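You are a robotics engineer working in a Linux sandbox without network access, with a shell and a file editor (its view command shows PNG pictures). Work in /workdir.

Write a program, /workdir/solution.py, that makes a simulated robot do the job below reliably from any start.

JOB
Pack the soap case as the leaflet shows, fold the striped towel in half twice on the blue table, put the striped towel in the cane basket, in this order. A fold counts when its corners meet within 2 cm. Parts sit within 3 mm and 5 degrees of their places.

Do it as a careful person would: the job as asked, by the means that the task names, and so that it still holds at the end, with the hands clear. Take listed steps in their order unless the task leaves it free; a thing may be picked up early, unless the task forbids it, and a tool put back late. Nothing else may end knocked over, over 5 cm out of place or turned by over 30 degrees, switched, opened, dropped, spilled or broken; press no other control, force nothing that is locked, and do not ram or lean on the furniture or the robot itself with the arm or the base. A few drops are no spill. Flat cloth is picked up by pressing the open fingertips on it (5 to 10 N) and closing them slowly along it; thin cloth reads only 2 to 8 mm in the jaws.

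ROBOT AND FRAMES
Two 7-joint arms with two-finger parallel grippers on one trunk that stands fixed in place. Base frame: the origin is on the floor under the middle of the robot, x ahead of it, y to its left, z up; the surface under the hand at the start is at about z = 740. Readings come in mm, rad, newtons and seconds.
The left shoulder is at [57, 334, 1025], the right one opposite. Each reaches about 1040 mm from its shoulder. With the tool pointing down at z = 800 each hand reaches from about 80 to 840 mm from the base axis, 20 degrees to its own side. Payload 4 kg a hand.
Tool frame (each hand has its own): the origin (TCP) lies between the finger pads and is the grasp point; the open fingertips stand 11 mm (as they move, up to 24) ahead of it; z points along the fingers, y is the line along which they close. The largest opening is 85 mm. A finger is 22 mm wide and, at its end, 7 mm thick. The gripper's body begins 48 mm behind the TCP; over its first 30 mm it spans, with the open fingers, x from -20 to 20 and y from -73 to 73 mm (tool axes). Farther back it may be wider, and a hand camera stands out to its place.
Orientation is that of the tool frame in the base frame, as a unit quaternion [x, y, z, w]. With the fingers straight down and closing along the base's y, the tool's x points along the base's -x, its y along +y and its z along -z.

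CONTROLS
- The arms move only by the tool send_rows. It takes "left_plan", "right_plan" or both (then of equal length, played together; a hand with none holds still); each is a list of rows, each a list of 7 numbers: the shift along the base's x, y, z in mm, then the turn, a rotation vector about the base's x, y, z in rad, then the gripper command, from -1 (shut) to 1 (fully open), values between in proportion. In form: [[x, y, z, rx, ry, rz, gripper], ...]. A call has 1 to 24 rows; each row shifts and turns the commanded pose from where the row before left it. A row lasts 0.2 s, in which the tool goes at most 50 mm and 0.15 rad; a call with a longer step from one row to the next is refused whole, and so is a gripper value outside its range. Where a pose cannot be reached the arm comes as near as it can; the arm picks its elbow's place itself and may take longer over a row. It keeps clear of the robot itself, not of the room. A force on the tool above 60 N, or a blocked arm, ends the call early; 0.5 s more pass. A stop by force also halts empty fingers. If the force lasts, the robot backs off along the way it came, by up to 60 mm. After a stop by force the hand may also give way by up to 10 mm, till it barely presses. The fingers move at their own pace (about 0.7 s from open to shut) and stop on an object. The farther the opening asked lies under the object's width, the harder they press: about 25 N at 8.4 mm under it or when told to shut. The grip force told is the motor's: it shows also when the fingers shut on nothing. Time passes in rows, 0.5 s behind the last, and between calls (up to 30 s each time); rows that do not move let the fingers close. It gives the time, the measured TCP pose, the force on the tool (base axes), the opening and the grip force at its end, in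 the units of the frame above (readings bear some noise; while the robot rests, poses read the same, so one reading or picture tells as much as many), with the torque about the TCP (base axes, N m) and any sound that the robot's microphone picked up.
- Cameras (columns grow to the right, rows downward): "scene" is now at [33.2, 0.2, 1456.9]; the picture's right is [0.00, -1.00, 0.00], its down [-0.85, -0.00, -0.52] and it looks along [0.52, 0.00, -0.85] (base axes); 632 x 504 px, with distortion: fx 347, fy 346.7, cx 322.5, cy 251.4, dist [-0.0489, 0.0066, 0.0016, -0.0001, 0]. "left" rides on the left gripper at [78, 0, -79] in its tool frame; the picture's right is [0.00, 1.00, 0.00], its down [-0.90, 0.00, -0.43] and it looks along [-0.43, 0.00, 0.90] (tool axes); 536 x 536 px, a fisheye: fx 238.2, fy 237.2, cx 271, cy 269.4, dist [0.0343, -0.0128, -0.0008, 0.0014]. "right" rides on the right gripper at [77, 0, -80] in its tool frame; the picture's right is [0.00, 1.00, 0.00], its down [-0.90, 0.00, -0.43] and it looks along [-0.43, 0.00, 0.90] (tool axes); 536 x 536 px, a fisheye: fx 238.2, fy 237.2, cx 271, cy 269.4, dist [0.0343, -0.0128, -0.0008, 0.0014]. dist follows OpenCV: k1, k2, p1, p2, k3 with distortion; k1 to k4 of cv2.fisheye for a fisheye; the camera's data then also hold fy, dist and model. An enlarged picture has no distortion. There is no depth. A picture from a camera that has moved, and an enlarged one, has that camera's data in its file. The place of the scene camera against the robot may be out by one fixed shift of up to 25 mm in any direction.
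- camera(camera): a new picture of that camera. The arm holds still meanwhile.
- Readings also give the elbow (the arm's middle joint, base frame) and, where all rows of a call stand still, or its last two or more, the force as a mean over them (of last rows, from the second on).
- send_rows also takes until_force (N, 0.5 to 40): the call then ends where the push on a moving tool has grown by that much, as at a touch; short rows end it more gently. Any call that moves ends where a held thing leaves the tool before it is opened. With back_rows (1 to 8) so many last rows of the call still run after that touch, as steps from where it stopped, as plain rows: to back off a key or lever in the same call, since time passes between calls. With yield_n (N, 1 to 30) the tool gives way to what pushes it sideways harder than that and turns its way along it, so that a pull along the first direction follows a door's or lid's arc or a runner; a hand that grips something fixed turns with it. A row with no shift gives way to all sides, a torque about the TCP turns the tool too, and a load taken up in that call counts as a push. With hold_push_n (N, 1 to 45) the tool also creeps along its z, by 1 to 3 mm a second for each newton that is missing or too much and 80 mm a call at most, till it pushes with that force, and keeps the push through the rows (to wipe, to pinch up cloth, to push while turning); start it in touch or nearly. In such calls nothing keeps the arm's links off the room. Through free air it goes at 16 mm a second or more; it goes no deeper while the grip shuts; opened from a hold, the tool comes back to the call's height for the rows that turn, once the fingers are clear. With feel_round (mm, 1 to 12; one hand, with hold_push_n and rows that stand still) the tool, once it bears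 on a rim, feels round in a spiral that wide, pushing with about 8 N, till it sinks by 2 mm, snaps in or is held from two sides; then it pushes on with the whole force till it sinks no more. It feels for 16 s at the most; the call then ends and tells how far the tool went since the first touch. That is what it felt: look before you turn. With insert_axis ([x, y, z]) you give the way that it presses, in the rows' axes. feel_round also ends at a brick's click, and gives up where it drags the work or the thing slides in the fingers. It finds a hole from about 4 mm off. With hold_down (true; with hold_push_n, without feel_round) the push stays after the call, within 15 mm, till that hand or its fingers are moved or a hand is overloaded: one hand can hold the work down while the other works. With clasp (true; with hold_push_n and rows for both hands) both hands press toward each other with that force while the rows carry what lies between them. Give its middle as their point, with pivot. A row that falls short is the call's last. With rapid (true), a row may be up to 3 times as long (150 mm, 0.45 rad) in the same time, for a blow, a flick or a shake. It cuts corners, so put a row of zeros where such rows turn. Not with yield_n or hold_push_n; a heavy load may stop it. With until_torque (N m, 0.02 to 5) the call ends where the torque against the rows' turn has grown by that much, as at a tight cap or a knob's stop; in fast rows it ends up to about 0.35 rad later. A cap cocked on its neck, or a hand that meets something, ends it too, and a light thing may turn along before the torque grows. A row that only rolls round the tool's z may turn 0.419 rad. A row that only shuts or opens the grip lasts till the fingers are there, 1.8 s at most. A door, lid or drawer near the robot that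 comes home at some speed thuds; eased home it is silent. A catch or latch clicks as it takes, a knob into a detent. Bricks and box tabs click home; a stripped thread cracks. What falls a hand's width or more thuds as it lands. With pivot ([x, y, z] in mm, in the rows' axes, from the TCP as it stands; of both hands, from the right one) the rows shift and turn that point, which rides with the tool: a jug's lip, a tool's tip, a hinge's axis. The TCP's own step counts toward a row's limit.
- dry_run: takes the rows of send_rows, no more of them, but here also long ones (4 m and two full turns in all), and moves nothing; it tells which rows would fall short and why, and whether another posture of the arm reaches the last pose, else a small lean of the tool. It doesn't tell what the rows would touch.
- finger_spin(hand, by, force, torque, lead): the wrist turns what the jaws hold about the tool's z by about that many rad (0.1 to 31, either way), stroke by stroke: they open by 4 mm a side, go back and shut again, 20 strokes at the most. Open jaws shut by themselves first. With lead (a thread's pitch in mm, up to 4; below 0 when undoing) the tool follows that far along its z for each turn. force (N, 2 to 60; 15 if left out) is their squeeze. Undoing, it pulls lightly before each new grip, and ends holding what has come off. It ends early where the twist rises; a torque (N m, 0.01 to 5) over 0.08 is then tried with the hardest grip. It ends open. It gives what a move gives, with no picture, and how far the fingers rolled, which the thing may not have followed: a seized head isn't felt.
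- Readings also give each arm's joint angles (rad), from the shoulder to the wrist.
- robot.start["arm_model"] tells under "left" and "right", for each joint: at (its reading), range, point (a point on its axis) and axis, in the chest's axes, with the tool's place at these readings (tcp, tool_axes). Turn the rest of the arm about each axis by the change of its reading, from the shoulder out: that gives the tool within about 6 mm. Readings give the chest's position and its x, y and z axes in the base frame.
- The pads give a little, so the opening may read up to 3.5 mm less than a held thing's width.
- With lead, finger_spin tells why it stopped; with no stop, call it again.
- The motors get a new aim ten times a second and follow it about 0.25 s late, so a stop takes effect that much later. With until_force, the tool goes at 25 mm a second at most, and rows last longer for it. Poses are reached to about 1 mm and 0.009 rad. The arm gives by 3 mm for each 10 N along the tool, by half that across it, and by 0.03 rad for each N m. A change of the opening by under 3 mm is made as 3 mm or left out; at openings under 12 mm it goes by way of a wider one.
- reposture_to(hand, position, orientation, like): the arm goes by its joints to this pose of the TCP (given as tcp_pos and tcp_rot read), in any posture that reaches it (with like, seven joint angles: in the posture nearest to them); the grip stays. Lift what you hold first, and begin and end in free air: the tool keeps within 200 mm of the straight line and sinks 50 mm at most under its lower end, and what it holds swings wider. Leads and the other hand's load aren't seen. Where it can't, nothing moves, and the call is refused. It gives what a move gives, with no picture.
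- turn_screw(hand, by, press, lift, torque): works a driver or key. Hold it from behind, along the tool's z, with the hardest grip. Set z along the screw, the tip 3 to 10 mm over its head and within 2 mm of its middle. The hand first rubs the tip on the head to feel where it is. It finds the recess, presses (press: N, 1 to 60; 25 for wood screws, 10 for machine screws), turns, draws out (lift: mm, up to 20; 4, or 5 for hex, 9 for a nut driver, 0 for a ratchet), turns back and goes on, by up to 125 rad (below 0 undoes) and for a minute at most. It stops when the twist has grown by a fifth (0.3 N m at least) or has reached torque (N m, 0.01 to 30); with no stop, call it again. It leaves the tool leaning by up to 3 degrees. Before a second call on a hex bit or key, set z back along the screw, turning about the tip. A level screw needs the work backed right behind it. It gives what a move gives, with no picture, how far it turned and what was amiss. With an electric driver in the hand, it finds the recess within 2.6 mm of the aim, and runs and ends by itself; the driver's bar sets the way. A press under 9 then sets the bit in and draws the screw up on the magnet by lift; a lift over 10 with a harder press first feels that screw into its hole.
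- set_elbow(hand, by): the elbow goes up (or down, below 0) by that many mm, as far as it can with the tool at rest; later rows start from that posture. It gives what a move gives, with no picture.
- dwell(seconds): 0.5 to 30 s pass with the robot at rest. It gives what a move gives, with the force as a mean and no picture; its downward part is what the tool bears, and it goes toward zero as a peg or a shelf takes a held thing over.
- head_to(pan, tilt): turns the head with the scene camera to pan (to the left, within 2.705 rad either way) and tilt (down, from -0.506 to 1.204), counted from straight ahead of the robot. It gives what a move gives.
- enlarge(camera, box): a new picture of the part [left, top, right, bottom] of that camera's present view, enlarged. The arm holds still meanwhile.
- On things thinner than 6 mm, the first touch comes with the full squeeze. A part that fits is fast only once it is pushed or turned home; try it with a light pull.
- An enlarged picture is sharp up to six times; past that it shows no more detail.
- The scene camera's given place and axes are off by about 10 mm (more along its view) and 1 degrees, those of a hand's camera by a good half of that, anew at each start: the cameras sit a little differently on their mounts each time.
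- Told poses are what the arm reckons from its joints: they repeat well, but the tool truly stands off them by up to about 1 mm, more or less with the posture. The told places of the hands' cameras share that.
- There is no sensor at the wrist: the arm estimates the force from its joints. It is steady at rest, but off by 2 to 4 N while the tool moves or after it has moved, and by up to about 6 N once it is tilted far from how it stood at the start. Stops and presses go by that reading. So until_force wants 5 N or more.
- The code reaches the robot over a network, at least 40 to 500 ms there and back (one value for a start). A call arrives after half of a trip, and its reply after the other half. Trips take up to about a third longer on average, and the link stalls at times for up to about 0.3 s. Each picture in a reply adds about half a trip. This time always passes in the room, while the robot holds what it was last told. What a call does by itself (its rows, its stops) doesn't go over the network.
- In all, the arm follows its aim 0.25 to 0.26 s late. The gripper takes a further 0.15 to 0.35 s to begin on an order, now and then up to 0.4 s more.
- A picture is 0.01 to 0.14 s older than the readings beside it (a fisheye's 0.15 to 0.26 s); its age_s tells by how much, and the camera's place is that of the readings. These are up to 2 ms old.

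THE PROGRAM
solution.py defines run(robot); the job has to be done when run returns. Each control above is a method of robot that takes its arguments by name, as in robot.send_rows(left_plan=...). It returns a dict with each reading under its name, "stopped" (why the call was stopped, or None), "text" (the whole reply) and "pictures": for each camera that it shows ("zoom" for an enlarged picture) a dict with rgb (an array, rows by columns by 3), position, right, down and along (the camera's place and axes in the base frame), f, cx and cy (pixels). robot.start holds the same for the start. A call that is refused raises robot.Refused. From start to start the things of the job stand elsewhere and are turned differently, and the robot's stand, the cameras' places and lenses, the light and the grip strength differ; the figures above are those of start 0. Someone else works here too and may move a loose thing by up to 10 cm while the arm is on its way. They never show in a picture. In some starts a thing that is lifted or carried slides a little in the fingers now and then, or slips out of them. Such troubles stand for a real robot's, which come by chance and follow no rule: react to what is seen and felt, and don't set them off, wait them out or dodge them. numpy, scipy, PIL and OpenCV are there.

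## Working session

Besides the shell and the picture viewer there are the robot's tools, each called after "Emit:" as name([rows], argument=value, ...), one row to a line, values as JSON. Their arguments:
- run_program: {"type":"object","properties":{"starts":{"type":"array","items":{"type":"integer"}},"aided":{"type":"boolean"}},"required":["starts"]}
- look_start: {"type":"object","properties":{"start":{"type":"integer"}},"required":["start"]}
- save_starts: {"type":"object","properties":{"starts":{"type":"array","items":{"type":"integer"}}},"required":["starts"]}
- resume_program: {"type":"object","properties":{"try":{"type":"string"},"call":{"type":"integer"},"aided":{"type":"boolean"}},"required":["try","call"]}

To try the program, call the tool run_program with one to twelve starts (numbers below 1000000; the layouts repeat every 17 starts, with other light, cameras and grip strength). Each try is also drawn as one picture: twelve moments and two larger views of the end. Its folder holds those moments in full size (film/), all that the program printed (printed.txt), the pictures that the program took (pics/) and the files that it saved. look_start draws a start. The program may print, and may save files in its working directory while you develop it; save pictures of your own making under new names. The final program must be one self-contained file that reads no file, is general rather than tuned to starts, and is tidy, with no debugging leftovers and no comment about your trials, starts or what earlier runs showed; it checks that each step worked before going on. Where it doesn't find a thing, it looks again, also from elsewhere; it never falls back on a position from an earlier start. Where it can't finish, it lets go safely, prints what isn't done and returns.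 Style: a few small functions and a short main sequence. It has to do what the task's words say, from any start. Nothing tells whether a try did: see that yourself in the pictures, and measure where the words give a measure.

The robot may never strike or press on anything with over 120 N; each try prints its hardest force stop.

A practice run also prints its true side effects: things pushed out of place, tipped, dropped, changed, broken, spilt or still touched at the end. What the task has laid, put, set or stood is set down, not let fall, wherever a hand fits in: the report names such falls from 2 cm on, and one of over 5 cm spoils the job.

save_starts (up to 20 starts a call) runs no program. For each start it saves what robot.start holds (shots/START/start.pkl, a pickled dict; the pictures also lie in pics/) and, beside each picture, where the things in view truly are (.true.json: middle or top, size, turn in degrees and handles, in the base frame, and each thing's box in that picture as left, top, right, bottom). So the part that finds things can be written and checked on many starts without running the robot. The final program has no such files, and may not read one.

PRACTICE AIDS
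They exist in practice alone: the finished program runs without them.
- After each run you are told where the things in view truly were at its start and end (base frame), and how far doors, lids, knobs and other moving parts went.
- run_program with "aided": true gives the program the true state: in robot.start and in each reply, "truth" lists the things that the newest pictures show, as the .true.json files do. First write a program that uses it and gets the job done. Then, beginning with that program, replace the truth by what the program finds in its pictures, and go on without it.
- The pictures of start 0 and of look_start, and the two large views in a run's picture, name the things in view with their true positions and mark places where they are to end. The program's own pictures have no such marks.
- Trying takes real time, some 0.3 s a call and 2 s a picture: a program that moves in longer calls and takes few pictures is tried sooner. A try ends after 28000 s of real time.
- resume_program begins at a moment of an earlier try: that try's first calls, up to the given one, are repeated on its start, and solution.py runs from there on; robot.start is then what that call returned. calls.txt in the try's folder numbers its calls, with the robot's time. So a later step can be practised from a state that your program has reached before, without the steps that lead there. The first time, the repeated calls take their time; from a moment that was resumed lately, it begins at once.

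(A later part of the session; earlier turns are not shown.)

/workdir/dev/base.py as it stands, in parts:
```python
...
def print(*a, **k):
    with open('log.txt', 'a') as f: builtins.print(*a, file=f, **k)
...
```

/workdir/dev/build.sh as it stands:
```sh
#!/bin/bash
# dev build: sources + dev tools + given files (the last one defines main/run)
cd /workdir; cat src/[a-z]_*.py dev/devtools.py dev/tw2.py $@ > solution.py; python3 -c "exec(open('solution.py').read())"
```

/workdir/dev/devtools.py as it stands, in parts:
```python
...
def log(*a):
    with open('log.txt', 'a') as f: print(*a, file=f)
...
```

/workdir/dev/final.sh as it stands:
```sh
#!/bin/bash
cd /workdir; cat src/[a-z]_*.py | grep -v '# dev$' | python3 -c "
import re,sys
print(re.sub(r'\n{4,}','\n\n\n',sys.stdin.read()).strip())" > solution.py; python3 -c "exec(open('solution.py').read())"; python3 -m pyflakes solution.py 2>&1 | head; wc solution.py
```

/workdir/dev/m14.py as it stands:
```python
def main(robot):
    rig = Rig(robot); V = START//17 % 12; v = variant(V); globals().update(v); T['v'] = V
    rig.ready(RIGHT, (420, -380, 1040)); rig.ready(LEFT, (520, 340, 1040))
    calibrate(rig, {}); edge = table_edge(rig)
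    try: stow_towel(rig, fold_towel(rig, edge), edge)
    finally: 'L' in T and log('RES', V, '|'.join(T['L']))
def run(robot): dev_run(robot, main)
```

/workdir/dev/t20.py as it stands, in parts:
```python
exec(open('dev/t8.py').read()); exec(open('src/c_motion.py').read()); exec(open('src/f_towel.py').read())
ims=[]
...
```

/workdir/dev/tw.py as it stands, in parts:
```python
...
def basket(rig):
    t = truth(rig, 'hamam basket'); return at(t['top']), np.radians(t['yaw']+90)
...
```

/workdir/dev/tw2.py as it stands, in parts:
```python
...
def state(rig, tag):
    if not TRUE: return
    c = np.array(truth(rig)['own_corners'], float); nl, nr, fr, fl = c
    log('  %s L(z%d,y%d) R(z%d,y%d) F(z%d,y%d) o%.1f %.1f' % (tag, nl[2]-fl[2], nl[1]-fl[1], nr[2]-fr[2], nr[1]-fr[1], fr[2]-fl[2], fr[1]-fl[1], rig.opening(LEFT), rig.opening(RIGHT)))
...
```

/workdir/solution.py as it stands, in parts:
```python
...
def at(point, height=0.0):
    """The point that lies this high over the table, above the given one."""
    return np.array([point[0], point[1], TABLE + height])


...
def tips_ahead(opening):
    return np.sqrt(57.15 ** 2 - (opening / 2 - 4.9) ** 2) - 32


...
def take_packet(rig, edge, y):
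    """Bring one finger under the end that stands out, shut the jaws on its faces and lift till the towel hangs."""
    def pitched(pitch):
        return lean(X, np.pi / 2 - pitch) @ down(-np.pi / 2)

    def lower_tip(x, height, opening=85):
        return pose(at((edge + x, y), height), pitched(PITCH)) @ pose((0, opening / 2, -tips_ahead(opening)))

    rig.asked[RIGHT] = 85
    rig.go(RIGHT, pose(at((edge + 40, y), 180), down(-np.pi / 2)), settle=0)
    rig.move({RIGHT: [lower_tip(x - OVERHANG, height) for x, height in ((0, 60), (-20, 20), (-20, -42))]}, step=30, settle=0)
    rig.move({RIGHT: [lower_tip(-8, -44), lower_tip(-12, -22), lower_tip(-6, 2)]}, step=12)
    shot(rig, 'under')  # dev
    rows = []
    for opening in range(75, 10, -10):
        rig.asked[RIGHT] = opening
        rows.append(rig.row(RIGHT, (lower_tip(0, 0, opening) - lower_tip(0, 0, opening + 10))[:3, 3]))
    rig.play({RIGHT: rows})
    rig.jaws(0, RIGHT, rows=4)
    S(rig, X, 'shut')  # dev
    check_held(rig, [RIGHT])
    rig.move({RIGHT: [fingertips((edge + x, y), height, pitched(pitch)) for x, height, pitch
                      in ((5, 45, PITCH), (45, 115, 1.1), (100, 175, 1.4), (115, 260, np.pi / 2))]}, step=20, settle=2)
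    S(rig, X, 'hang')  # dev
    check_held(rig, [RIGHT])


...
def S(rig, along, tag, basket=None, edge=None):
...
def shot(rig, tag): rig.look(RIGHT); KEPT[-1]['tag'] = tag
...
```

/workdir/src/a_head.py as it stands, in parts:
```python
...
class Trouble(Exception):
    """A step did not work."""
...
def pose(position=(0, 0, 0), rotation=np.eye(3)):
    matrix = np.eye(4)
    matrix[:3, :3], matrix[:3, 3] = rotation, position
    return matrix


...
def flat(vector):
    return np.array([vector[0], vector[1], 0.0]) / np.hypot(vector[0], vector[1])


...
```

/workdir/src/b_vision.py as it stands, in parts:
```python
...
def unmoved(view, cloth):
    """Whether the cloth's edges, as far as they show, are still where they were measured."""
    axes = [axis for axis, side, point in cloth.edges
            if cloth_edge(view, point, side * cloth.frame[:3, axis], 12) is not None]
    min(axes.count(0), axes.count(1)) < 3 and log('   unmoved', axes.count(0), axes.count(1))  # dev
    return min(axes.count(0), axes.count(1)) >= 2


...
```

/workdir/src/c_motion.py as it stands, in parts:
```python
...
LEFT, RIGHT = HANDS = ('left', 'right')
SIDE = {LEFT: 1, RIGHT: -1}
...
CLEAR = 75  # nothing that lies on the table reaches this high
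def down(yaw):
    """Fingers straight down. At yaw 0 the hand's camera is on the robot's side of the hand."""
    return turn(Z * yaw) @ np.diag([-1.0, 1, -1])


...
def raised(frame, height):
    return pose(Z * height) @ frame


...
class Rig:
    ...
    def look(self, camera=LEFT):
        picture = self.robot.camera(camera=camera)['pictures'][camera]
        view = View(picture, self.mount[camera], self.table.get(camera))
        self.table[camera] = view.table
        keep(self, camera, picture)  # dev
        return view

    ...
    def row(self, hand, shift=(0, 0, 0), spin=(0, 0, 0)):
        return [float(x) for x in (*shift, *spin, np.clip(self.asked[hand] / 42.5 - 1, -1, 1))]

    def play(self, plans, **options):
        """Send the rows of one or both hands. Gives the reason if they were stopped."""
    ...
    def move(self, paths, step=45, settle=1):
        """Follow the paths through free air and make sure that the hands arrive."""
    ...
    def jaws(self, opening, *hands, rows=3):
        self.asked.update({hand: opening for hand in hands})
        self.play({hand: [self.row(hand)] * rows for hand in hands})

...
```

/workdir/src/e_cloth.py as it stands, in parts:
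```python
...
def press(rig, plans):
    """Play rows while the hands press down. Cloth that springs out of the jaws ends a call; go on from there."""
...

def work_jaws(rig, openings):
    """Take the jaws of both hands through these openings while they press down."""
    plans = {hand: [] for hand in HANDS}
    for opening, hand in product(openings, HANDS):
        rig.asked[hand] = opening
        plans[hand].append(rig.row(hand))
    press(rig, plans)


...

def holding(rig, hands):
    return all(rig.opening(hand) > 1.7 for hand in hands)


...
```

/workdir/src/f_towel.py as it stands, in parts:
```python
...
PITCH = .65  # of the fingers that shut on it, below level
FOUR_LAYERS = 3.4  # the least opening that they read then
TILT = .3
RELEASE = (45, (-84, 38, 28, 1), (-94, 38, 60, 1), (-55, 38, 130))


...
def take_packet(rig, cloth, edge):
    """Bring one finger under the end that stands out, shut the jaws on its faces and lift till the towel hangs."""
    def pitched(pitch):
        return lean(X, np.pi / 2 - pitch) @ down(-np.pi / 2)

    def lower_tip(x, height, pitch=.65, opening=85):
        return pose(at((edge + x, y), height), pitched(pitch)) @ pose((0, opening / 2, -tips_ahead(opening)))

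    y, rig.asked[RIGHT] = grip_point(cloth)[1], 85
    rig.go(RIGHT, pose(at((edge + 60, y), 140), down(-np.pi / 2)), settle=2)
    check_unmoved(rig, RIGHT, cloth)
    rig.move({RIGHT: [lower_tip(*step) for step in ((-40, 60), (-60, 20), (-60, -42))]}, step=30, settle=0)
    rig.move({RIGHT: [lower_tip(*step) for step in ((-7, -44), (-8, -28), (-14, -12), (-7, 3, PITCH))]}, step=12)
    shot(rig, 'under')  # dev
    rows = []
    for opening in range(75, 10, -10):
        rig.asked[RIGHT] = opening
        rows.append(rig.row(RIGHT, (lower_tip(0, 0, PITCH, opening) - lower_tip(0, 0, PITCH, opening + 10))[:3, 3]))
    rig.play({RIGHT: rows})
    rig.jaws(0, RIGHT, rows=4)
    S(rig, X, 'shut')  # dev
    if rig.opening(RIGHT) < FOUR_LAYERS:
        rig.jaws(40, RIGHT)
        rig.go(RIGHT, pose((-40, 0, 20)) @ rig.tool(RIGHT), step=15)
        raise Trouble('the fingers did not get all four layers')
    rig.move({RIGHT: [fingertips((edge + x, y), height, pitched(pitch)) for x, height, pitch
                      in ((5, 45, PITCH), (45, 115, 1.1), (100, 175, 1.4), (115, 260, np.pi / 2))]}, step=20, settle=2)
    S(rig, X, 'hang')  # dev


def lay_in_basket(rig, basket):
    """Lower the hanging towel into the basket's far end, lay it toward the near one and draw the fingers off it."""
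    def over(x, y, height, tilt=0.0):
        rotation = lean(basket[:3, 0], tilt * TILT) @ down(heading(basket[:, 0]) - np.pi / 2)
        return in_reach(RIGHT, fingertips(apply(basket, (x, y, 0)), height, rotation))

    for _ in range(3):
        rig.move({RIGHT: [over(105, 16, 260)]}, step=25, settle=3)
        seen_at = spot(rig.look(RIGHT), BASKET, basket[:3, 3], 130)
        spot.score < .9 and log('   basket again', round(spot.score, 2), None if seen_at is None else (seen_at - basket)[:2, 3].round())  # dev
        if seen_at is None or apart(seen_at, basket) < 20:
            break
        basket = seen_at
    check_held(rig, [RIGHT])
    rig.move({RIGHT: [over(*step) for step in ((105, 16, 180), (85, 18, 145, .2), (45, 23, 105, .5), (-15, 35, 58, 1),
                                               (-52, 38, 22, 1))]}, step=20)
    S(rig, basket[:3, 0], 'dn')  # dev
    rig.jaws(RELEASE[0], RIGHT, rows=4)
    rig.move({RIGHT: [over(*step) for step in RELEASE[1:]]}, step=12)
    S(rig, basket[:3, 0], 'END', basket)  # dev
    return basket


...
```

View /workdir/my/a1.png

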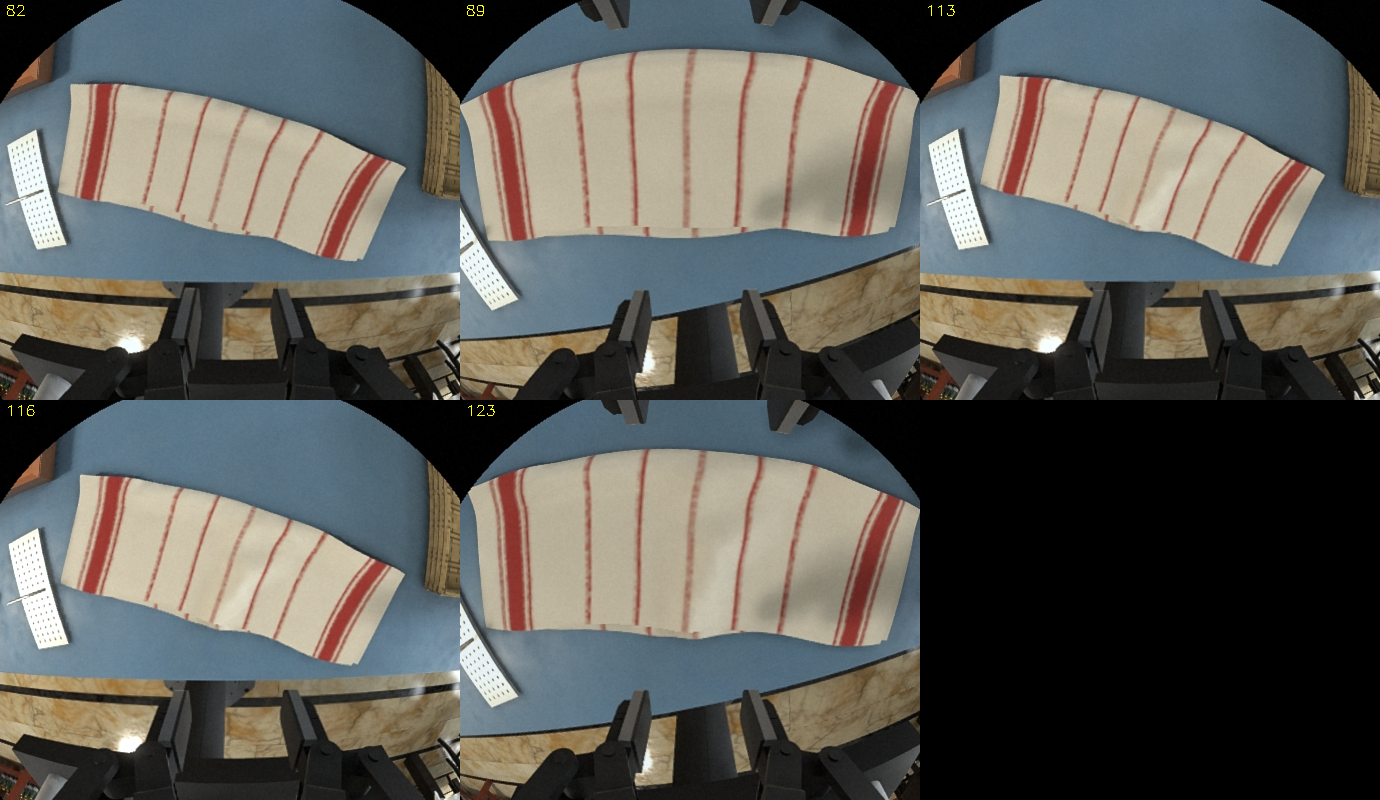

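```bash
cd /workdir; grep -h "pinch\|TROUBLE" runs/058_start4128/log.txt; python3 - <<'E'
s=open('src/e_cloth.py').read()
a=s.index('def work_jaws'); b=s.index('def holding')
s=s[:a]+'''def work_jaws(rig, hands, openings):
    """Take the jaws through these openings while they press down."""
    plans = {hand: [] for hand in hands}
    for opening, hand in product(openings, hands):
        rig.asked[hand] = opening
        plans[hand].append(rig.row(hand))
    press(rig, plans)


def check_unmoved(rig, hand, cloth):
    if not unmoved(rig.look(hand), cloth):
        raise Trouble('the towel has moved')


def gather(rig, grips, opening):
    """Press the open fingers on the cloth and close them slowly."""
    rig.move({hand: [raised(grip, 10)] for hand, grip in grips.items()})
    work_jaws(rig, grips, [opening] * 8)
    work_jaws(rig, grips, [*np.linspace(opening, 15, round(opening / 6 - 1.5))[1:], 0, 0, 0, 0])
    for _ in range(3):
        if min(rig.state[hand + '_grip_force'] for hand in grips) > 14:
            break
        rig.play({hand: [rig.row(hand, Z)] + [rig.row(hand)] * 4 for hand in grips})
    log('   pinch', *[(rig.opening(h), rig.state[h + '_grip_force']) for h in grips])  # dev


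def pinch(rig, cloth, grips, opening):
    """Take hold of the cloth with both hands. A hand that misses tries again a little nearer to the other one."""
    rig.asked.update({hand: opening for hand in HANDS})
    rig.move({hand: [raised(grips[hand], CLEAR)] for hand in HANDS}, settle=2)
    check_unmoved(rig, LEFT, cloth)
    empty, leftward = HANDS, flat((grips[LEFT] - grips[RIGHT])[:3, 3])
    for _ in range(3):
        gather(rig, {hand: grips[hand] for hand in empty}, opening)
        empty = [hand for hand in HANDS if not holding(rig, [hand])]
        if not empty:
            return
        rig.move({hand: [raised(grips[hand], 25)] for hand in empty})
        rig.jaws(opening, *empty)
        grips.update({hand: pose(-leftward * SIDE[hand] * 3) @ grips[hand] for hand in empty})
    raise Trouble('the fingers did not get hold of the towel')


'''+s[b:]
open('src/e_cloth.py','w').write(s)
E
cat > dev/m15.py <<'E'
_gather = gather; MISS = None; LAY = 0
def gather(rig, grips, opening):
    global MISS
    if MISS and MISS[0] == opening:
        hand = MISS[1]; MISS = None
        _gather(rig, {h: g for h, g in grips.items() if h != hand}, opening); rig.jaws(0, hand)
    else: _gather(rig, grips, opening)
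_take = take_packet
def take_packet(rig, cloth, edge):
    global FOUR_LAYERS, LAY
    FOUR_LAYERS = 99 if LAY else 3.4; LAY = 0
    _take(rig, cloth, edge)
E
cat > dev/v.py <<'E'
def variant(V): return dict(PITCH=(.65,.95)[V%2], MISS={0:(48,RIGHT),1:(48,RIGHT),2:(48,RIGHT),3:(48,LEFT),4:(50,RIGHT),5:(50,LEFT)}.get(V), LAY=V in (6,7,8))
E
cat > dev/bl.sh <<'E'
#!/bin/bash
for d in $(ls -d /workdir/runs/$1_start* | sort -t t -k3 -V); do echo "${d##*start} $(grep -h "RES\|dev_run\|WHY\|stop\|TROUBLE\|overhang\|again\|unmoved\|STOPPED$2" $d/log.txt | tr '\n' ' ' | tr -s ' '| cut -c1-520)"; done
E
chmod +x dev/bl.sh; dev/build.sh dev/m15.py dev/m14.py dev/v.py; python3 -c "print([5508+V*17+l for V,l in enumerate((14,15,16,1,3,0,2,4,5,6,11,7))])"
```

```text
   pinch (0.0, 20.5) (2.5, 25.4)
TROUBLE the fingers did not get hold of the towel
   pinch (2.5, 26.0) (2.5, 25.7)
   pinch (2.5, 23.8) (3.2, 26.1)
   pinch (14.1, 25.2)
[5522, 5540, 5558, 5560, 5579, 5593, 5612, 5631, 5649, 5667, 5689, 5702]
```

Emit:
run_program(starts=[5522,5540,5558,5560,5579,5593,5612,5631,5649,5667,5689,5702], aided=true)

```text
start 5522: the program ran to its end; ended at 272 s after 131 calls; force stops 0; side effects: none; picture: runs/067_start5522/film.png
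truly, at the start (base frame, mm): copper soap case middle [592.0, 254.0, 756.0], turned -84.0 degrees; soap strainer middle [454.0, 246.0, 761.0], turned -87.0 degrees; laurel soap middle [557.0, 419.0, 757.0], turned 50.0 degrees; rose soap middle [572.0, 507.0, 757.0], turned -144.0 degrees; pumice stone middle [659.0, 467.0, 757.0], turned 88.0 degrees; henna pot middle [437.0, 391.0, 757.0], turned 78.0 degrees; copper case lid middle [754.0, 284.0, 769.0], turned -83.0 degrees; striped towel middle [599.0, -44.0, 741.0], its own corners [[452.0, 162.0, 741.0], [460.0, -239.0, 741.0], [737.0, -244.0, 741.0], [729.0, 157.0, 741.0]], 100% lying open; blue table top [750.0, -20.0, 740.0], turned -90.0 degrees; hamam basket top [732.0, -414.0, 745.0], turned -101.0 degrees; cane basket middle [732.0, -414.0, 760.0], turned -101.0 degrees
truly, at the end (base frame, mm): copper soap case middle [592.0, 254.0, 756.0], turned -84.0 degrees; soap strainer middle [454.0, 246.0, 761.0], turned -87.0 degrees; laurel soap middle [557.0, 419.0, 757.0], turned 50.0 degrees; henna pot middle [437.0, 391.0, 757.0], turned 78.0 degrees; striped towel middle [741.0, -417.0, 756.0], its own corners [[655.0, -385.0, 751.0], [643.0, -347.0, 748.0], [642.0, -340.0, 746.0], [653.0, -381.0, 752.0]], 24% lying open; hamam basket top [732.0, -414.0, 745.0], turned -101.0 degrees; cane basket middle [732.0, -414.0, 760.0], turned -101.0 degrees
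Trying again: the fingers did not get all four layers.

start 5540: the program ran to its end; ended at 205 s after 96 calls; force stops 0; side effects: none; picture: runs/067_start5540/film.png
truly, at the start (base frame, mm): copper soap case middle [604.0, 310.0, 756.0], turned -89.0 degrees; soap strainer middle [493.0, 261.0, 761.0], turned -92.0 degrees; laurel soap middle [717.0, 521.0, 757.0], turned 150.0 degrees; rose soap middle [499.0, 386.0, 757.0], turned -113.0 degrees; pumice stone middle [774.0, 414.0, 757.0], turned 88.0 degrees; henna pot middle [572.0, 513.0, 757.0], turned -79.0 degrees; copper case lid middle [748.0, 261.0, 769.0], turned -89.0 degrees; striped towel middle [652.0, -54.0, 741.0], its own corners [[501.0, 149.0, 741.0], [517.0, -252.0, 741.0], [794.0, -252.0, 741.0], [778.0, 149.0, 741.0]], 100% lying open; blue table top [750.0, -20.0, 740.0], turned -90.0 degrees; hamam basket top [651.0, -405.0, 745.0], turned -101.0 degrees
truly, at the end (base frame, mm): copper soap case middle [604.0, 310.0, 756.0], turned -89.0 degrees; soap strainer middle [493.0, 261.0, 761.0], turned -92.0 degrees; rose soap middle [499.0, 386.0, 757.0], turned -113.0 degrees; copper case lid middle [748.0, 261.0, 769.0], turned -89.0 degrees; striped towel middle [660.0, -400.0, 752.0], its own corners [[572.0, -327.0, 746.0], [581.0, -322.0, 751.0], [581.0, -314.0, 749.0], [577.0, -324.0, 747.0]], 27% lying open; hamam basket top [651.0, -405.0, 745.0], turned -101.0 degrees; cane basket middle [651.0, -405.0, 760.0], turned -101.0 degrees

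start 5558: the program ran to its end; ended at 183 s after 91 calls; force stops 0; side effects: none; picture: runs/067_start5558/film.png
truly, at the start (base frame, mm): copper soap case middle [591.0, 302.0, 756.0], turned -89.0 degrees; soap strainer middle [437.0, 235.0, 761.0], turned 119.0 degrees; laurel soap middle [458.0, 396.0, 757.0], turned 101.0 degrees; rose soap middle [537.0, 437.0, 757.0], turned 122.0 degrees; pumice stone middle [455.0, 482.0, 757.0], turned 86.0 degrees; henna pot middle [618.0, 509.0, 757.0], turned -173.0 degrees; copper case lid middle [708.0, 363.0, 769.0], turned -80.0 degrees; striped towel middle [586.0, -70.0, 741.0], its own corners [[445.0, 139.0, 741.0], [443.0, -262.0, 741.0], [720.0, -274.0, 741.0], [722.0, 127.0, 741.0]], 100% lying open; blue table top [700.0, -20.0, 740.0], turned -90.0 degrees; hamam basket top [576.0, -428.0, 745.0], turned -91.0 degrees; cane basket middle [576.0, -428.0, 760.0], turned -91.0 degrees
truly, at the end (base frame, mm): copper soap case middle [591.0, 302.0, 756.0], turned -89.0 degrees; soap strainer middle [437.0, 235.0, 761.0], turned 119.0 degrees; laurel soap middle [458.0, 396.0, 757.0], turned 101.0 degrees; striped towel middle [598.0, -426.0, 750.0], its own corners [[501.0, -353.0, 746.0], [510.0, -362.0, 751.0], [505.0, -357.0, 748.0], [503.0, -360.0, 748.0]], 26% lying open; hamam basket top [576.0, -428.0, 745.0], turned -91.0 degrees; cane basket middle [576.0, -428.0, 760.0], turned -91.0 degrees

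start 5560: the program ran to its end; ended at 206 s after 90 calls; force stops 0; side effects: none; picture: runs/067_start5560/film.png
truly, at the start (base frame, mm): copper soap case middle [564.0, 272.0, 756.0], turned -94.0 degrees; soap strainer middle [435.0, 306.0, 761.0], turned -103.0 degrees; laurel soap middle [773.0, 286.0, 757.0], turned 14.0 degrees; rose soap middle [566.0, 430.0, 757.0], turned -101.0 degrees; pumice stone middle [734.0, 439.0, 757.0], turned 49.0 degrees; henna pot middle [675.0, 502.0, 757.0], turned -1.0 degrees; copper case lid middle [678.0, 273.0, 769.0], turned -85.0 degrees; striped towel middle [596.0, -67.0, 741.0], its own corners [[427.0, 121.0, 741.0], [480.0, -277.0, 741.0], [756.0, -250.0, 741.0], [703.0, 147.0, 741.0]], 100% lying open; blue table top [700.0, -20.0, 740.0], turned -90.0 degrees; hamam basket top [542.0, -418.0, 745.0], turned -85.0 degrees; cane basket middle [542.0, -418.0, 760.0], turned -85.0 degrees
truly, at the end (base frame, mm): copper soap case middle [564.0, 272.0, 756.0], turned -94.0 degrees; soap strainer middle [435.0, 306.0, 761.0], turned -103.0 degrees; copper case lid middle [678.0, 273.0, 769.0], turned -85.0 degrees; striped towel middle [562.0, -422.0, 755.0], its own corners [[453.0, -389.0, 755.0], [469.0, -366.0, 746.0], [455.0, -380.0, 752.0], [458.0, -391.0, 756.0]], 25% lying open; hamam basket top [542.0, -418.0, 745.0], turned -85.0 degrees; cane basket middle [542.0, -418.0, 760.0], turned -85.0 degrees

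start 5579: the program ran to its end; ended at 233 s after 98 calls; force stops 0; side effects: none; picture: runs/067_start5579/film.png
truly, at the start (base frame, mm): copper soap case middle [598.0, 331.0, 756.0], turned -93.0 degrees; soap strainer middle [463.0, 303.0, 761.0], turned 115.0 degrees; laurel soap middle [531.0, 466.0, 757.0], turned -72.0 degrees; rose soap middle [513.0, 555.0, 757.0], turned -40.0 degrees; pumice stone middle [610.0, 552.0, 757.0], turned 90.0 degrees; henna pot middle [443.0, 484.0, 757.0], turned 111.0 degrees; copper case lid middle [746.0, 337.0, 769.0], turned -100.0 degrees; striped towel middle [653.0, -6.0, 741.0], its own corners [[502.0, 197.0, 741.0], [518.0, -204.0, 741.0], [796.0, -203.0, 741.0], [779.0, 198.0, 741.0]], 100% lying open; blue table top [750.0, 30.0, 740.0], turned -90.0 degrees; hamam basket top [573.0, -345.0, 745.0], turned -84.0 degrees
truly, at the end (base frame, mm): copper soap case middle [598.0, 331.0, 756.0], turned -93.0 degrees; soap strainer middle [463.0, 303.0, 761.0], turned 115.0 degrees; laurel soap middle [531.0, 466.0, 757.0], turned -72.0 degrees; henna pot middle [443.0, 484.0, 757.0], turned 111.0 degrees; copper case lid middle [746.0, 337.0, 769.0], turned -100.0 degrees; striped towel middle [580.0, -340.0, 750.0], its own corners [[479.0, -281.0, 746.0], [484.0, -286.0, 751.0], [479.0, -280.0, 749.0], [481.0, -288.0, 748.0]], 27% lying open; hamam basket top [573.0, -345.0, 745.0], turned -84.0 degrees; cane basket middle [573.0, -345.0, 760.0], turned -84.0 degrees

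start 5593: the program ran to its end; ended at 196 s after 94 calls; force stops 0; side effects: none; picture: runs/067_start5593/film.png
truly, at the start (base frame, mm): copper soap case middle [551.0, 253.0, 756.0], turned -86.0 degrees; soap strainer middle [434.0, 226.0, 761.0], turned -87.0 degrees; laurel soap middle [609.0, 495.0, 757.0], turned 88.0 degrees; rose soap middle [688.0, 474.0, 757.0], turned 161.0 degrees; pumice stone middle [716.0, 380.0, 757.0], turned -65.0 degrees; henna pot middle [366.0, 207.0, 757.0], turned 81.0 degrees; copper case lid middle [733.0, 247.0, 769.0], turned -90.0 degrees; striped towel middle [547.0, -65.0, 741.0], its own corners [[410.0, 145.0, 748.0], [401.0, -255.0, 741.0], [678.0, -271.0, 741.0], [686.0, 130.0, 741.0]], 100% lying open; blue table top [700.0, -20.0, 740.0], turned -90.0 degrees; hamam basket top [604.0, -418.0, 745.0], turned -89.0 degrees; cane basket middle [604.0, -418.0, 760.0], turned -89.0 degrees
truly, at the end (base frame, mm): copper soap case middle [551.0, 253.0, 756.0], turned -86.0 degrees; soap strainer middle [434.0, 226.0, 761.0], turned -87.0 degrees; henna pot middle [366.0, 207.0, 757.0], turned 81.0 degrees; striped towel middle [619.0, -418.0, 750.0], its own corners [[518.0, -353.0, 746.0], [524.0, -364.0, 750.0], [521.0, -359.0, 749.0], [520.0, -362.0, 748.0]], 27% lying open; hamam basket top [604.0, -418.0, 745.0], turned -89.0 degrees; cane basket middle [604.0, -418.0, 760.0], turned -89.0 degrees

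start 5612: the program ran to its end; ended at 268 s after 125 calls; force stops 0; side effects: none; picture: runs/067_start5612/film.png
truly, at the start (base frame, mm): copper soap case middle [592.0, 217.0, 756.0], turned -88.0 degrees; soap strainer middle [460.0, 210.0, 761.0], turned -83.0 degrees; laurel soap middle [662.0, 383.0, 757.0], turned -109.0 degrees; rose soap middle [531.0, 425.0, 757.0], turned -54.0 degrees; pumice stone middle [444.0, 364.0, 757.0], turned 18.0 degrees; henna pot middle [701.0, 440.0, 757.0], turned 90.0 degrees; copper case lid middle [752.0, 269.0, 769.0], turned -87.0 degrees; striped towel middle [599.0, -119.0, 741.0], its own corners [[448.0, 84.0, 741.0], [464.0, -317.0, 741.0], [742.0, -316.0, 741.0], [725.0, 85.0, 741.0]], 100% lying open; blue table top [750.0, -70.0, 740.0], turned -90.0 degrees; hamam basket top [655.0, -466.0, 745.0], turned -81.0 degrees; cane basket middle [655.0, -466.0, 760.0], turned -81.0 degrees
truly, at the end (base frame, mm): copper soap case middle [592.0, 217.0, 756.0], turned -88.0 degrees; soap strainer middle [460.0, 210.0, 761.0], turned -83.0 degrees; rose soap middle [531.0, 425.0, 757.0], turned -54.0 degrees; pumice stone middle [444.0, 364.0, 757.0], turned 18.0 degrees; striped towel middle [685.0, -453.0, 751.0], its own corners [[574.0, -412.0, 746.0], [579.0, -415.0, 751.0], [577.0, -411.0, 749.0], [578.0, -419.0, 748.0]], 26% lying open; hamam basket top [655.0, -466.0, 745.0], turned -81.0 degrees; cane basket middle [655.0, -466.0, 760.0], turned -81.0 degrees
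Trying again: the fingers did not get all four layers.

start 5631: the program ran to its end; ended at 280 s after 123 calls; force stops 0; side effects: none; picture: runs/067_start5631/film.png
truly, at the start (base frame, mm): copper soap case middle [604.0, 452.0, 756.0], turned -171.0 degrees; soap strainer middle [535.0, 155.0, 761.0], turned 7.0 degrees; laurel soap middle [531.0, 298.0, 757.0], turned -133.0 degrees; rose soap middle [756.0, 441.0, 757.0], turned 122.0 degrees; pumice stone middle [808.0, 344.0, 757.0], turned -121.0 degrees; henna pot middle [732.0, 341.0, 757.0], turned 23.0 degrees; copper case lid middle [719.0, 194.0, 769.0], turned 88.0 degrees; striped towel middle [620.0, -111.0, 741.0], its own corners [[466.0, 90.0, 741.0], [488.0, -311.0, 741.0], [765.0, -306.0, 741.0], [743.0, 95.0, 741.0]], 100% lying open; blue table top [750.0, -70.0, 740.0], turned -90.0 degrees; hamam basket top [683.0, -460.0, 745.0], turned -87.0 degrees; cane basket middle [683.0, -460.0, 760.0], turned -87.0 degrees
truly, at the end (base frame, mm): copper soap case middle [604.0, 452.0, 756.0], turned -171.0 degrees; soap strainer middle [535.0, 155.0, 761.0], turned 7.0 degrees; laurel soap middle [531.0, 298.0, 757.0], turned -133.0 degrees; copper case lid middle [719.0, 194.0, 769.0], turned 88.0 degrees; striped towel middle [696.0, -456.0, 751.0], its own corners [[595.0, -388.0, 746.0], [600.0, -403.0, 751.0], [595.0, -399.0, 749.0], [596.0, -402.0, 748.0]], 28% lying open; hamam basket top [683.0, -460.0, 745.0], turned -87.0 degrees; cane basket middle [683.0, -460.0, 760.0], turned -87.0 degrees
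Trying again: the fingers did not get all four layers.

start 5649: the program ran to its end; ended at 279 s after 133 calls; force stops 0; side effects: none; picture: runs/067_start5649/film.png
truly, at the start (base frame, mm): copper soap case middle [550.0, 194.0, 756.0], turned 87.0 degrees; soap strainer middle [416.0, 240.0, 761.0], turned -97.0 degrees; laurel soap middle [443.0, 425.0, 757.0], turned -107.0 degrees; rose soap middle [628.0, 339.0, 757.0], turned -164.0 degrees; pumice stone middle [716.0, 350.0, 757.0], turned -43.0 degrees; henna pot middle [512.0, 373.0, 757.0], turned 172.0 degrees; copper case lid middle [685.0, 169.0, 769.0], turned -70.0 degrees; striped towel middle [536.0, -146.0, 741.0], its own corners [[374.0, 48.0, 741.0], [412.0, -351.0, 741.0], [689.0, -335.0, 741.0], [650.0, 63.0, 741.0]], 100% lying open; blue table top [700.0, -120.0, 740.0], turned -90.0 degrees; hamam basket top [624.0, -521.0, 745.0], turned -67.0 degrees
truly, at the end (base frame, mm): copper soap case middle [550.0, 194.0, 756.0], turned 87.0 degrees; soap strainer middle [396.0, 171.0, 761.0], turned -97.0 degrees; laurel soap middle [443.0, 425.0, 757.0], turned -107.0 degrees; copper case lid middle [685.0, 169.0, 769.0], turned -70.0 degrees; striped towel middle [630.0, -493.0, 750.0], its own corners [[510.0, -480.0, 746.0], [521.0, -481.0, 751.0], [517.0, -475.0, 749.0], [517.0, -487.0, 748.0]], 27% lying open; hamam basket top [624.0, -521.0, 745.0], turned -67.0 degrees; cane basket middle [624.0, -521.0, 760.0], turned -67.0 degrees
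Trying again: the fingers did not get all four layers.

start 5667: the program ran to its end; ended at 175 s after 86 calls; force stops 0; side effects: none; picture: runs/067_start5667/film.png
truly, at the start (base frame, mm): copper soap case middle [564.0, 241.0, 756.0], turned -85.0 degrees; soap strainer middle [410.0, 264.0, 761.0], turned -81.0 degrees; laurel soap middle [720.0, 509.0, 757.0], turned 87.0 degrees; rose soap middle [678.0, 423.0, 757.0], turned 146.0 degrees; pumice stone middle [522.0, 394.0, 757.0], turned 14.0 degrees; henna pot middle [439.0, 457.0, 757.0], turned 161.0 degrees; copper case lid middle [727.0, 264.0, 769.0], turned -77.0 degrees; striped towel middle [563.0, -69.0, 741.0], its own corners [[407.0, 130.0, 741.0], [433.0, -270.0, 741.0], [710.0, -263.0, 741.0], [685.0, 137.0, 741.0]], 100% lying open; blue table top [700.0, -20.0, 740.0], turned -90.0 degrees; hamam basket top [618.0, -430.0, 745.0], turned -64.0 degrees; cane basket middle [618.0, -430.0, 760.0], turned -64.0 degrees
truly, at the end (base frame, mm): copper soap case middle [564.0, 241.0, 756.0], turned -85.0 degrees; soap strainer middle [410.0, 264.0, 761.0], turned -81.0 degrees; striped towel middle [633.0, -422.0, 751.0], its own corners [[517.0, -417.0, 746.0], [522.0, -411.0, 751.0], [517.0, -406.0, 749.0], [520.0, -417.0, 748.0]], 26% lying open; hamam basket top [618.0, -430.0, 745.0], turned -64.0 degrees; cane basket middle [618.0, -430.0, 760.0], turned -64.0 degrees

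start 5689: the program ran to its end; ended at 193 s after 89 calls; force stops 0; side effects: none; picture: runs/067_start5689/film.png
truly, at the start (base frame, mm): copper soap case middle [589.0, 248.0, 756.0], turned -75.0 degrees; soap strainer middle [430.0, 254.0, 761.0], turned -122.0 degrees; laurel soap middle [397.0, 443.0, 757.0], turned -2.0 degrees; rose soap middle [580.0, 443.0, 757.0], turned -36.0 degrees; pumice stone middle [677.0, 500.0, 757.0], turned -173.0 degrees; henna pot middle [515.0, 385.0, 757.0], turned -86.0 degrees; copper case lid middle [729.0, 296.0, 769.0], turned 95.0 degrees; striped towel middle [579.0, -69.0, 741.0], its own corners [[418.0, 126.0, 741.0], [455.0, -274.0, 741.0], [731.0, -258.0, 741.0], [693.0, 140.0, 741.0]], 100% lying open; blue table top [700.0, -20.0, 740.0], turned -90.0 degrees; hamam basket top [615.0, -440.0, 745.0], turned -117.0 degrees; cane basket middle [615.0, -440.0, 760.0], turned -117.0 degrees
truly, at the end (base frame, mm): copper soap case middle [589.0, 248.0, 756.0], turned -75.0 degrees; soap strainer middle [430.0, 254.0, 761.0], turned -122.0 degrees; laurel soap middle [397.0, 443.0, 757.0], turned -2.0 degrees; striped towel middle [632.0, -444.0, 750.0], its own corners [[578.0, -335.0, 746.0], [579.0, -348.0, 751.0], [582.0, -340.0, 748.0], [576.0, -345.0, 748.0]], 27% lying open; hamam basket top [622.0, -445.0, 745.0], turned -119.0 degrees; cane basket middle [622.0, -445.0, 760.0], turned -119.0 degrees

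start 5702: the program ran to its end; ended at 203 s after 89 calls; force stops 0; side effects: none; picture: runs/067_start5702/film.png
truly, at the start (base frame, mm): copper soap case middle [597.0, 359.0, 756.0], turned -86.0 degrees; soap strainer middle [480.0, 360.0, 761.0], turned -109.0 degrees; laurel soap middle [562.0, 544.0, 757.0], turned 179.0 degrees; rose soap middle [734.0, 557.0, 757.0], turned 60.0 degrees; pumice stone middle [446.0, 528.0, 757.0], turned 8.0 degrees; henna pot middle [625.0, 553.0, 757.0], turned -151.0 degrees; copper case lid middle [732.0, 356.0, 769.0], turned -109.0 degrees; striped towel middle [600.0, 1.0, 741.0], its own corners [[441.0, 198.0, 741.0], [473.0, -202.0, 741.0], [750.0, -191.0, 741.0], [718.0, 209.0, 741.0]], 100% lying open; blue table top [750.0, 30.0, 740.0], turned -90.0 degrees; hamam basket top [680.0, -337.0, 745.0], turned -94.0 degrees; cane basket middle [680.0, -337.0, 760.0], turned -94.0 degrees
truly, at the end (base frame, mm): copper soap case middle [597.0, 359.0, 756.0], turned -86.0 degrees; soap strainer middle [480.0, 360.0, 761.0], turned -109.0 degrees; pumice stone middle [446.0, 528.0, 757.0], turned 8.0 degrees; copper case lid middle [732.0, 356.0, 769.0], turned -109.0 degrees; striped towel middle [692.0, -327.0, 750.0], its own corners [[589.0, -268.0, 746.0], [596.0, -274.0, 751.0], [595.0, -266.0, 749.0], [590.0, -276.0, 748.0]], 26% lying open; hamam basket top [680.0, -337.0, 745.0], turned -94.0 degrees; cane basket middle [680.0, -337.0, 760.0], turned -94.0 degrees
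```

```bash
cd /workdir; dev/bl.sh 067 '\|pinch'
```

```text
5522  pinch (2.5, 22.0) (2.5, 21.7) pinch (2.5, 22.1) pinch (2.5, 21.6) overhang 34 turned 0.04 unmoved 2 2 TROUBLE the fingers did not get all four layers overhang 39 turned 0.03 unmoved 2 2 RES 0 f2 44(-18,-16,-7/26,41,6)|drag 51 x-24 z-14|shut 55 o3.2 F22|f2 51(-24,-23,-7/35,45,5)|drag 50 x-23 z-17|shut 52 o3.6 F21|hang 51 o3.6 F21|dn 51 o3.6 F21|END 47(-20,-22,-3/35,41,3) x-86 z11 
5540  pinch (2.5, 39.8) (2.5, 40.1) pinch (2.0, 39.8) pinch (3.1, 39.6) overhang 39 turned 0.06 unmoved 2 2 RES 1 f2 12(2,3,2/1,11,0)|drag 20 x-31 z-15|shut 19 o3.9 F39|hang 19 o3.9 F40|dn 19 o3.9 F40|END 16(8,6,4/7,15,4) x-85 z7 
5558  pinch (2.6, 36.8) (2.6, 36.7) pinch (1.9, 36.4) pinch (3.2, 36.8) overhang 35 turned 0.04 unmoved 2 2 RES 2 f2 11(2,1,1/-10,-2,-7)|drag 11 x-30 z-4|shut 11 o4.5 F36|hang 9 o4.5 F37|dn 10 o4.5 F36|END 14(9,4,2/-9,-4,-7) x-83 z5 
5560  pinch (2.4, 41.1) (2.4, 40.6) pinch (2.8, 40.0) pinch (2.0, 40.9) overhang 31 turned -0.09 unmoved 2 2 RES 3 f2 26(15,1,3/16,4,-7)|drag 26 x-28 z-2|shut 24 o4.0 F40|hang 25 o4.0 F40|dn 25 o4.0 F40|END 29(18,3,5/21,9,-3) x-80 z10 
5579  pinch (2.4, 36.8) pinch (2.4, 36.8) pinch (2.1, 36.8) (3.9, 4.8) overhang 36 turned 0.04 unmoved 2 2 RES 4 f2 8(-1,-1,1/-6,1,-7)|drag 9 x-32 z-6|shut 11 o3.9 F37|hang 9 o3.9 F36|dn 9 o3.9 F37|END 9(4,0,1/-5,1,-7) x-84 z5 
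5593  pinch (2.5, 19.9) pinch (2.5, 20.6) pinch (2.5, 20.5) (3.2, 20.1) overhang 35 turned 0.08 unmoved 2 2 RES 5 f2 11(-1,-1,0/-10,-6,-10)|drag 13 x-32 z-8|shut 17 o4.4 F20|hang 14 o4.4 F19|dn 15 o4.4 F19|END 13(6,3,2/-11,-6,-9) x-87 z5 
5612  pinch (2.4, 25.6) (2.4, 26.4) pinch (2.0, 25.5) (5.9, 4.7) overhang 36 turned 0.06 unmoved 2 2 TROUBLE the fingers did not get all four layers overhang 36 turned 0.05 unmoved 2 2 RES 6 f2 9(0,0,-1/-5,0,-9)|drag 10 x-30 z-5|shut 13 o4.4 F25|f2 9(2,1,1/-5,0,-9)|drag 10 x-30 z-9|shut 10 o4.4 F25|hang 9 o4.4 F26|dn 9 o4.4 F25|END 8(4,3,2/-4,0,-8) x-85 z6 
5631  pinch (2.4, 37.6) (2.4, 37.6) pinch (2.1, 37.9) (3.3, 37.8) overhang 36 turned 0.05 unmoved 2 2 TROUBLE the fingers did not get all four layers overhang 35 turned 0.03 unmoved 2 2 RES 7 f2 17(0,-1,-1/-16,-9,-15)|drag 17 x-33 z-4|shut 20 o3.9 F38|f2 16(1,-1,0/-15,-9,-14)|drag 17 x-33 z-3|shut 18 o3.9 F37|hang 18 o3.9 F37|dn 18 o3.9 F37|END 17(5,0,1/-15,-11,-14) x-87 z6 
5649  pinch (3.0, 7.5) (2.2, 35.8) pinch (1.9, 35.8) (3.3, 35.9) overhang 36 turned 0.09 unmoved 2 2 TROUBLE the fingers did not get all four layers overhang 36 turned 0.10 unmoved 2 2 RES 8 f2 12(2,4,2/-8,1,-11)|drag 13 x-31 z-11|shut 12 o4.1 F36|f2 11(4,4,3/-7,1,-10)|drag 16 x-32 z-11|shut 11 o4.1 F36|hang 11 o4.1 F35|dn 12 o4.1 F35|END 12(10,8,4/-5,2,-9) x-88 z5 
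5667  pinch (2.3, 36.7) (2.3, 36.6) pinch (2.1, 36.7) (3.9, 5.8) overhang 35 turned 0.06 unmoved 2 2 RES 9 f2 12(2,3,1/-1,7,-5)|drag 12 x-30 z-9|shut 11 o4.4 F36|hang 12 o3.9 F36|dn 12 o3.9 F36|END 11(7,4,3/3,10,-1) x-87 z6 
5689  pinch (2.4, 27.2) (2.4, 26.5) pinch (2.1, 26.4) (5.2, 3.3) overhang 34 turned 0.08 unmoved 2 2 RES 10 f2 12(1,3,2/-11,-1,-10)|drag 14 x-30 z-8|shut 14 o4.5 F27|hang 13 o4.5 F27|dn 15 o4.5 F26|END 14(7,6,3/-11,-2,-10) x-85 z5 
5702  pinch (2.4, 34.0) (2.4, 33.9) pinch (2.0, 34.1) (3.2, 34.2) overhang 38 turned 0.08 unmoved 2 2 RES 11 f2 11(2,3,1/-7,2,-9)|drag 10 x-32 z-7|shut 11 o4.4 F33|hang 10 o4.0 F34|dn 11 o4.0 F33|END 11(7,6,1/-6,2,-8) x-87 z5 
```

```bash
cd /workdir
python3 - <<'E'
s=open('src/f_towel.py').read()
s=s.replace('''    def lower_tip(x, height, pitch=.65, opening=85):
        return pose(at((edge + x, y), height), pitched(pitch)) @ pose((0, opening / 2, -tips_ahead(opening)))
''','''    def lower_tip(x, height, opening=85):
        return pose(at((edge + x, y), height), pitched(PITCH)) @ pose((0, opening / 2, -tips_ahead(opening)))
''').replace('(-7, 3, PITCH)','(-7, 3)').replace('lower_tip(0, 0, PITCH, opening) - lower_tip(0, 0, PITCH, opening + 10)','lower_tip(0, 0, opening) - lower_tip(0, 0, opening + 10)')
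s=s.replace("    shot(rig, 'under')  # dev\n","")
s=s.replace("""TILT = .3
RELEASE = (45, (-84, 38, 28, 1), (-94, 38, 60, 1), (-55, 38, 130))
""","")
s=s.replace('tilt * TILT','tilt')
a=s.index("    rig.move({RIGHT: [over(*step) for step in ((105, 16, 180)"); b=s.index("    S(rig, basket[:3, 0], 'END'")
s=s[:a]+'''    rig.move({RIGHT: [over(*step) for step in ((100, 16, 180), (80, 18, 145), (40, 23, 105, .15), (-20, 35, 58, .3),
                                               (-58, 38, 22, .3))]}, step=20)
    S(rig, basket[:3, 0], 'dn')  # dev
    rig.jaws(45, RIGHT, rows=4)
    rig.move({RIGHT: [over(-84, 38, 30, .3), over(-94, 38, 60, .3), over(-55, 38, 130)]}, step=12)
'''+s[b:]
s=s.replace("rig.move({RIGHT: [over(105, 16, 260)]}","rig.move({RIGHT: [over(100, 16, 260)]}")
open('src/f_towel.py','w').write(s)
E
cat dev/m4.py; dev/final.sh; cp solution.py dev/final_068.py; python3 -c "print([5712+i for i in range(12)])"
```

```text
whole = run
def run(robot): dev_run(robot, whole)
python3.13: No module named pyflakes
 1319  8379 62346 solution.py
[5712, 5713, 5714, 5715, 5716, 5717, 5718, 5719, 5720, 5721, 5722, 5723]
```

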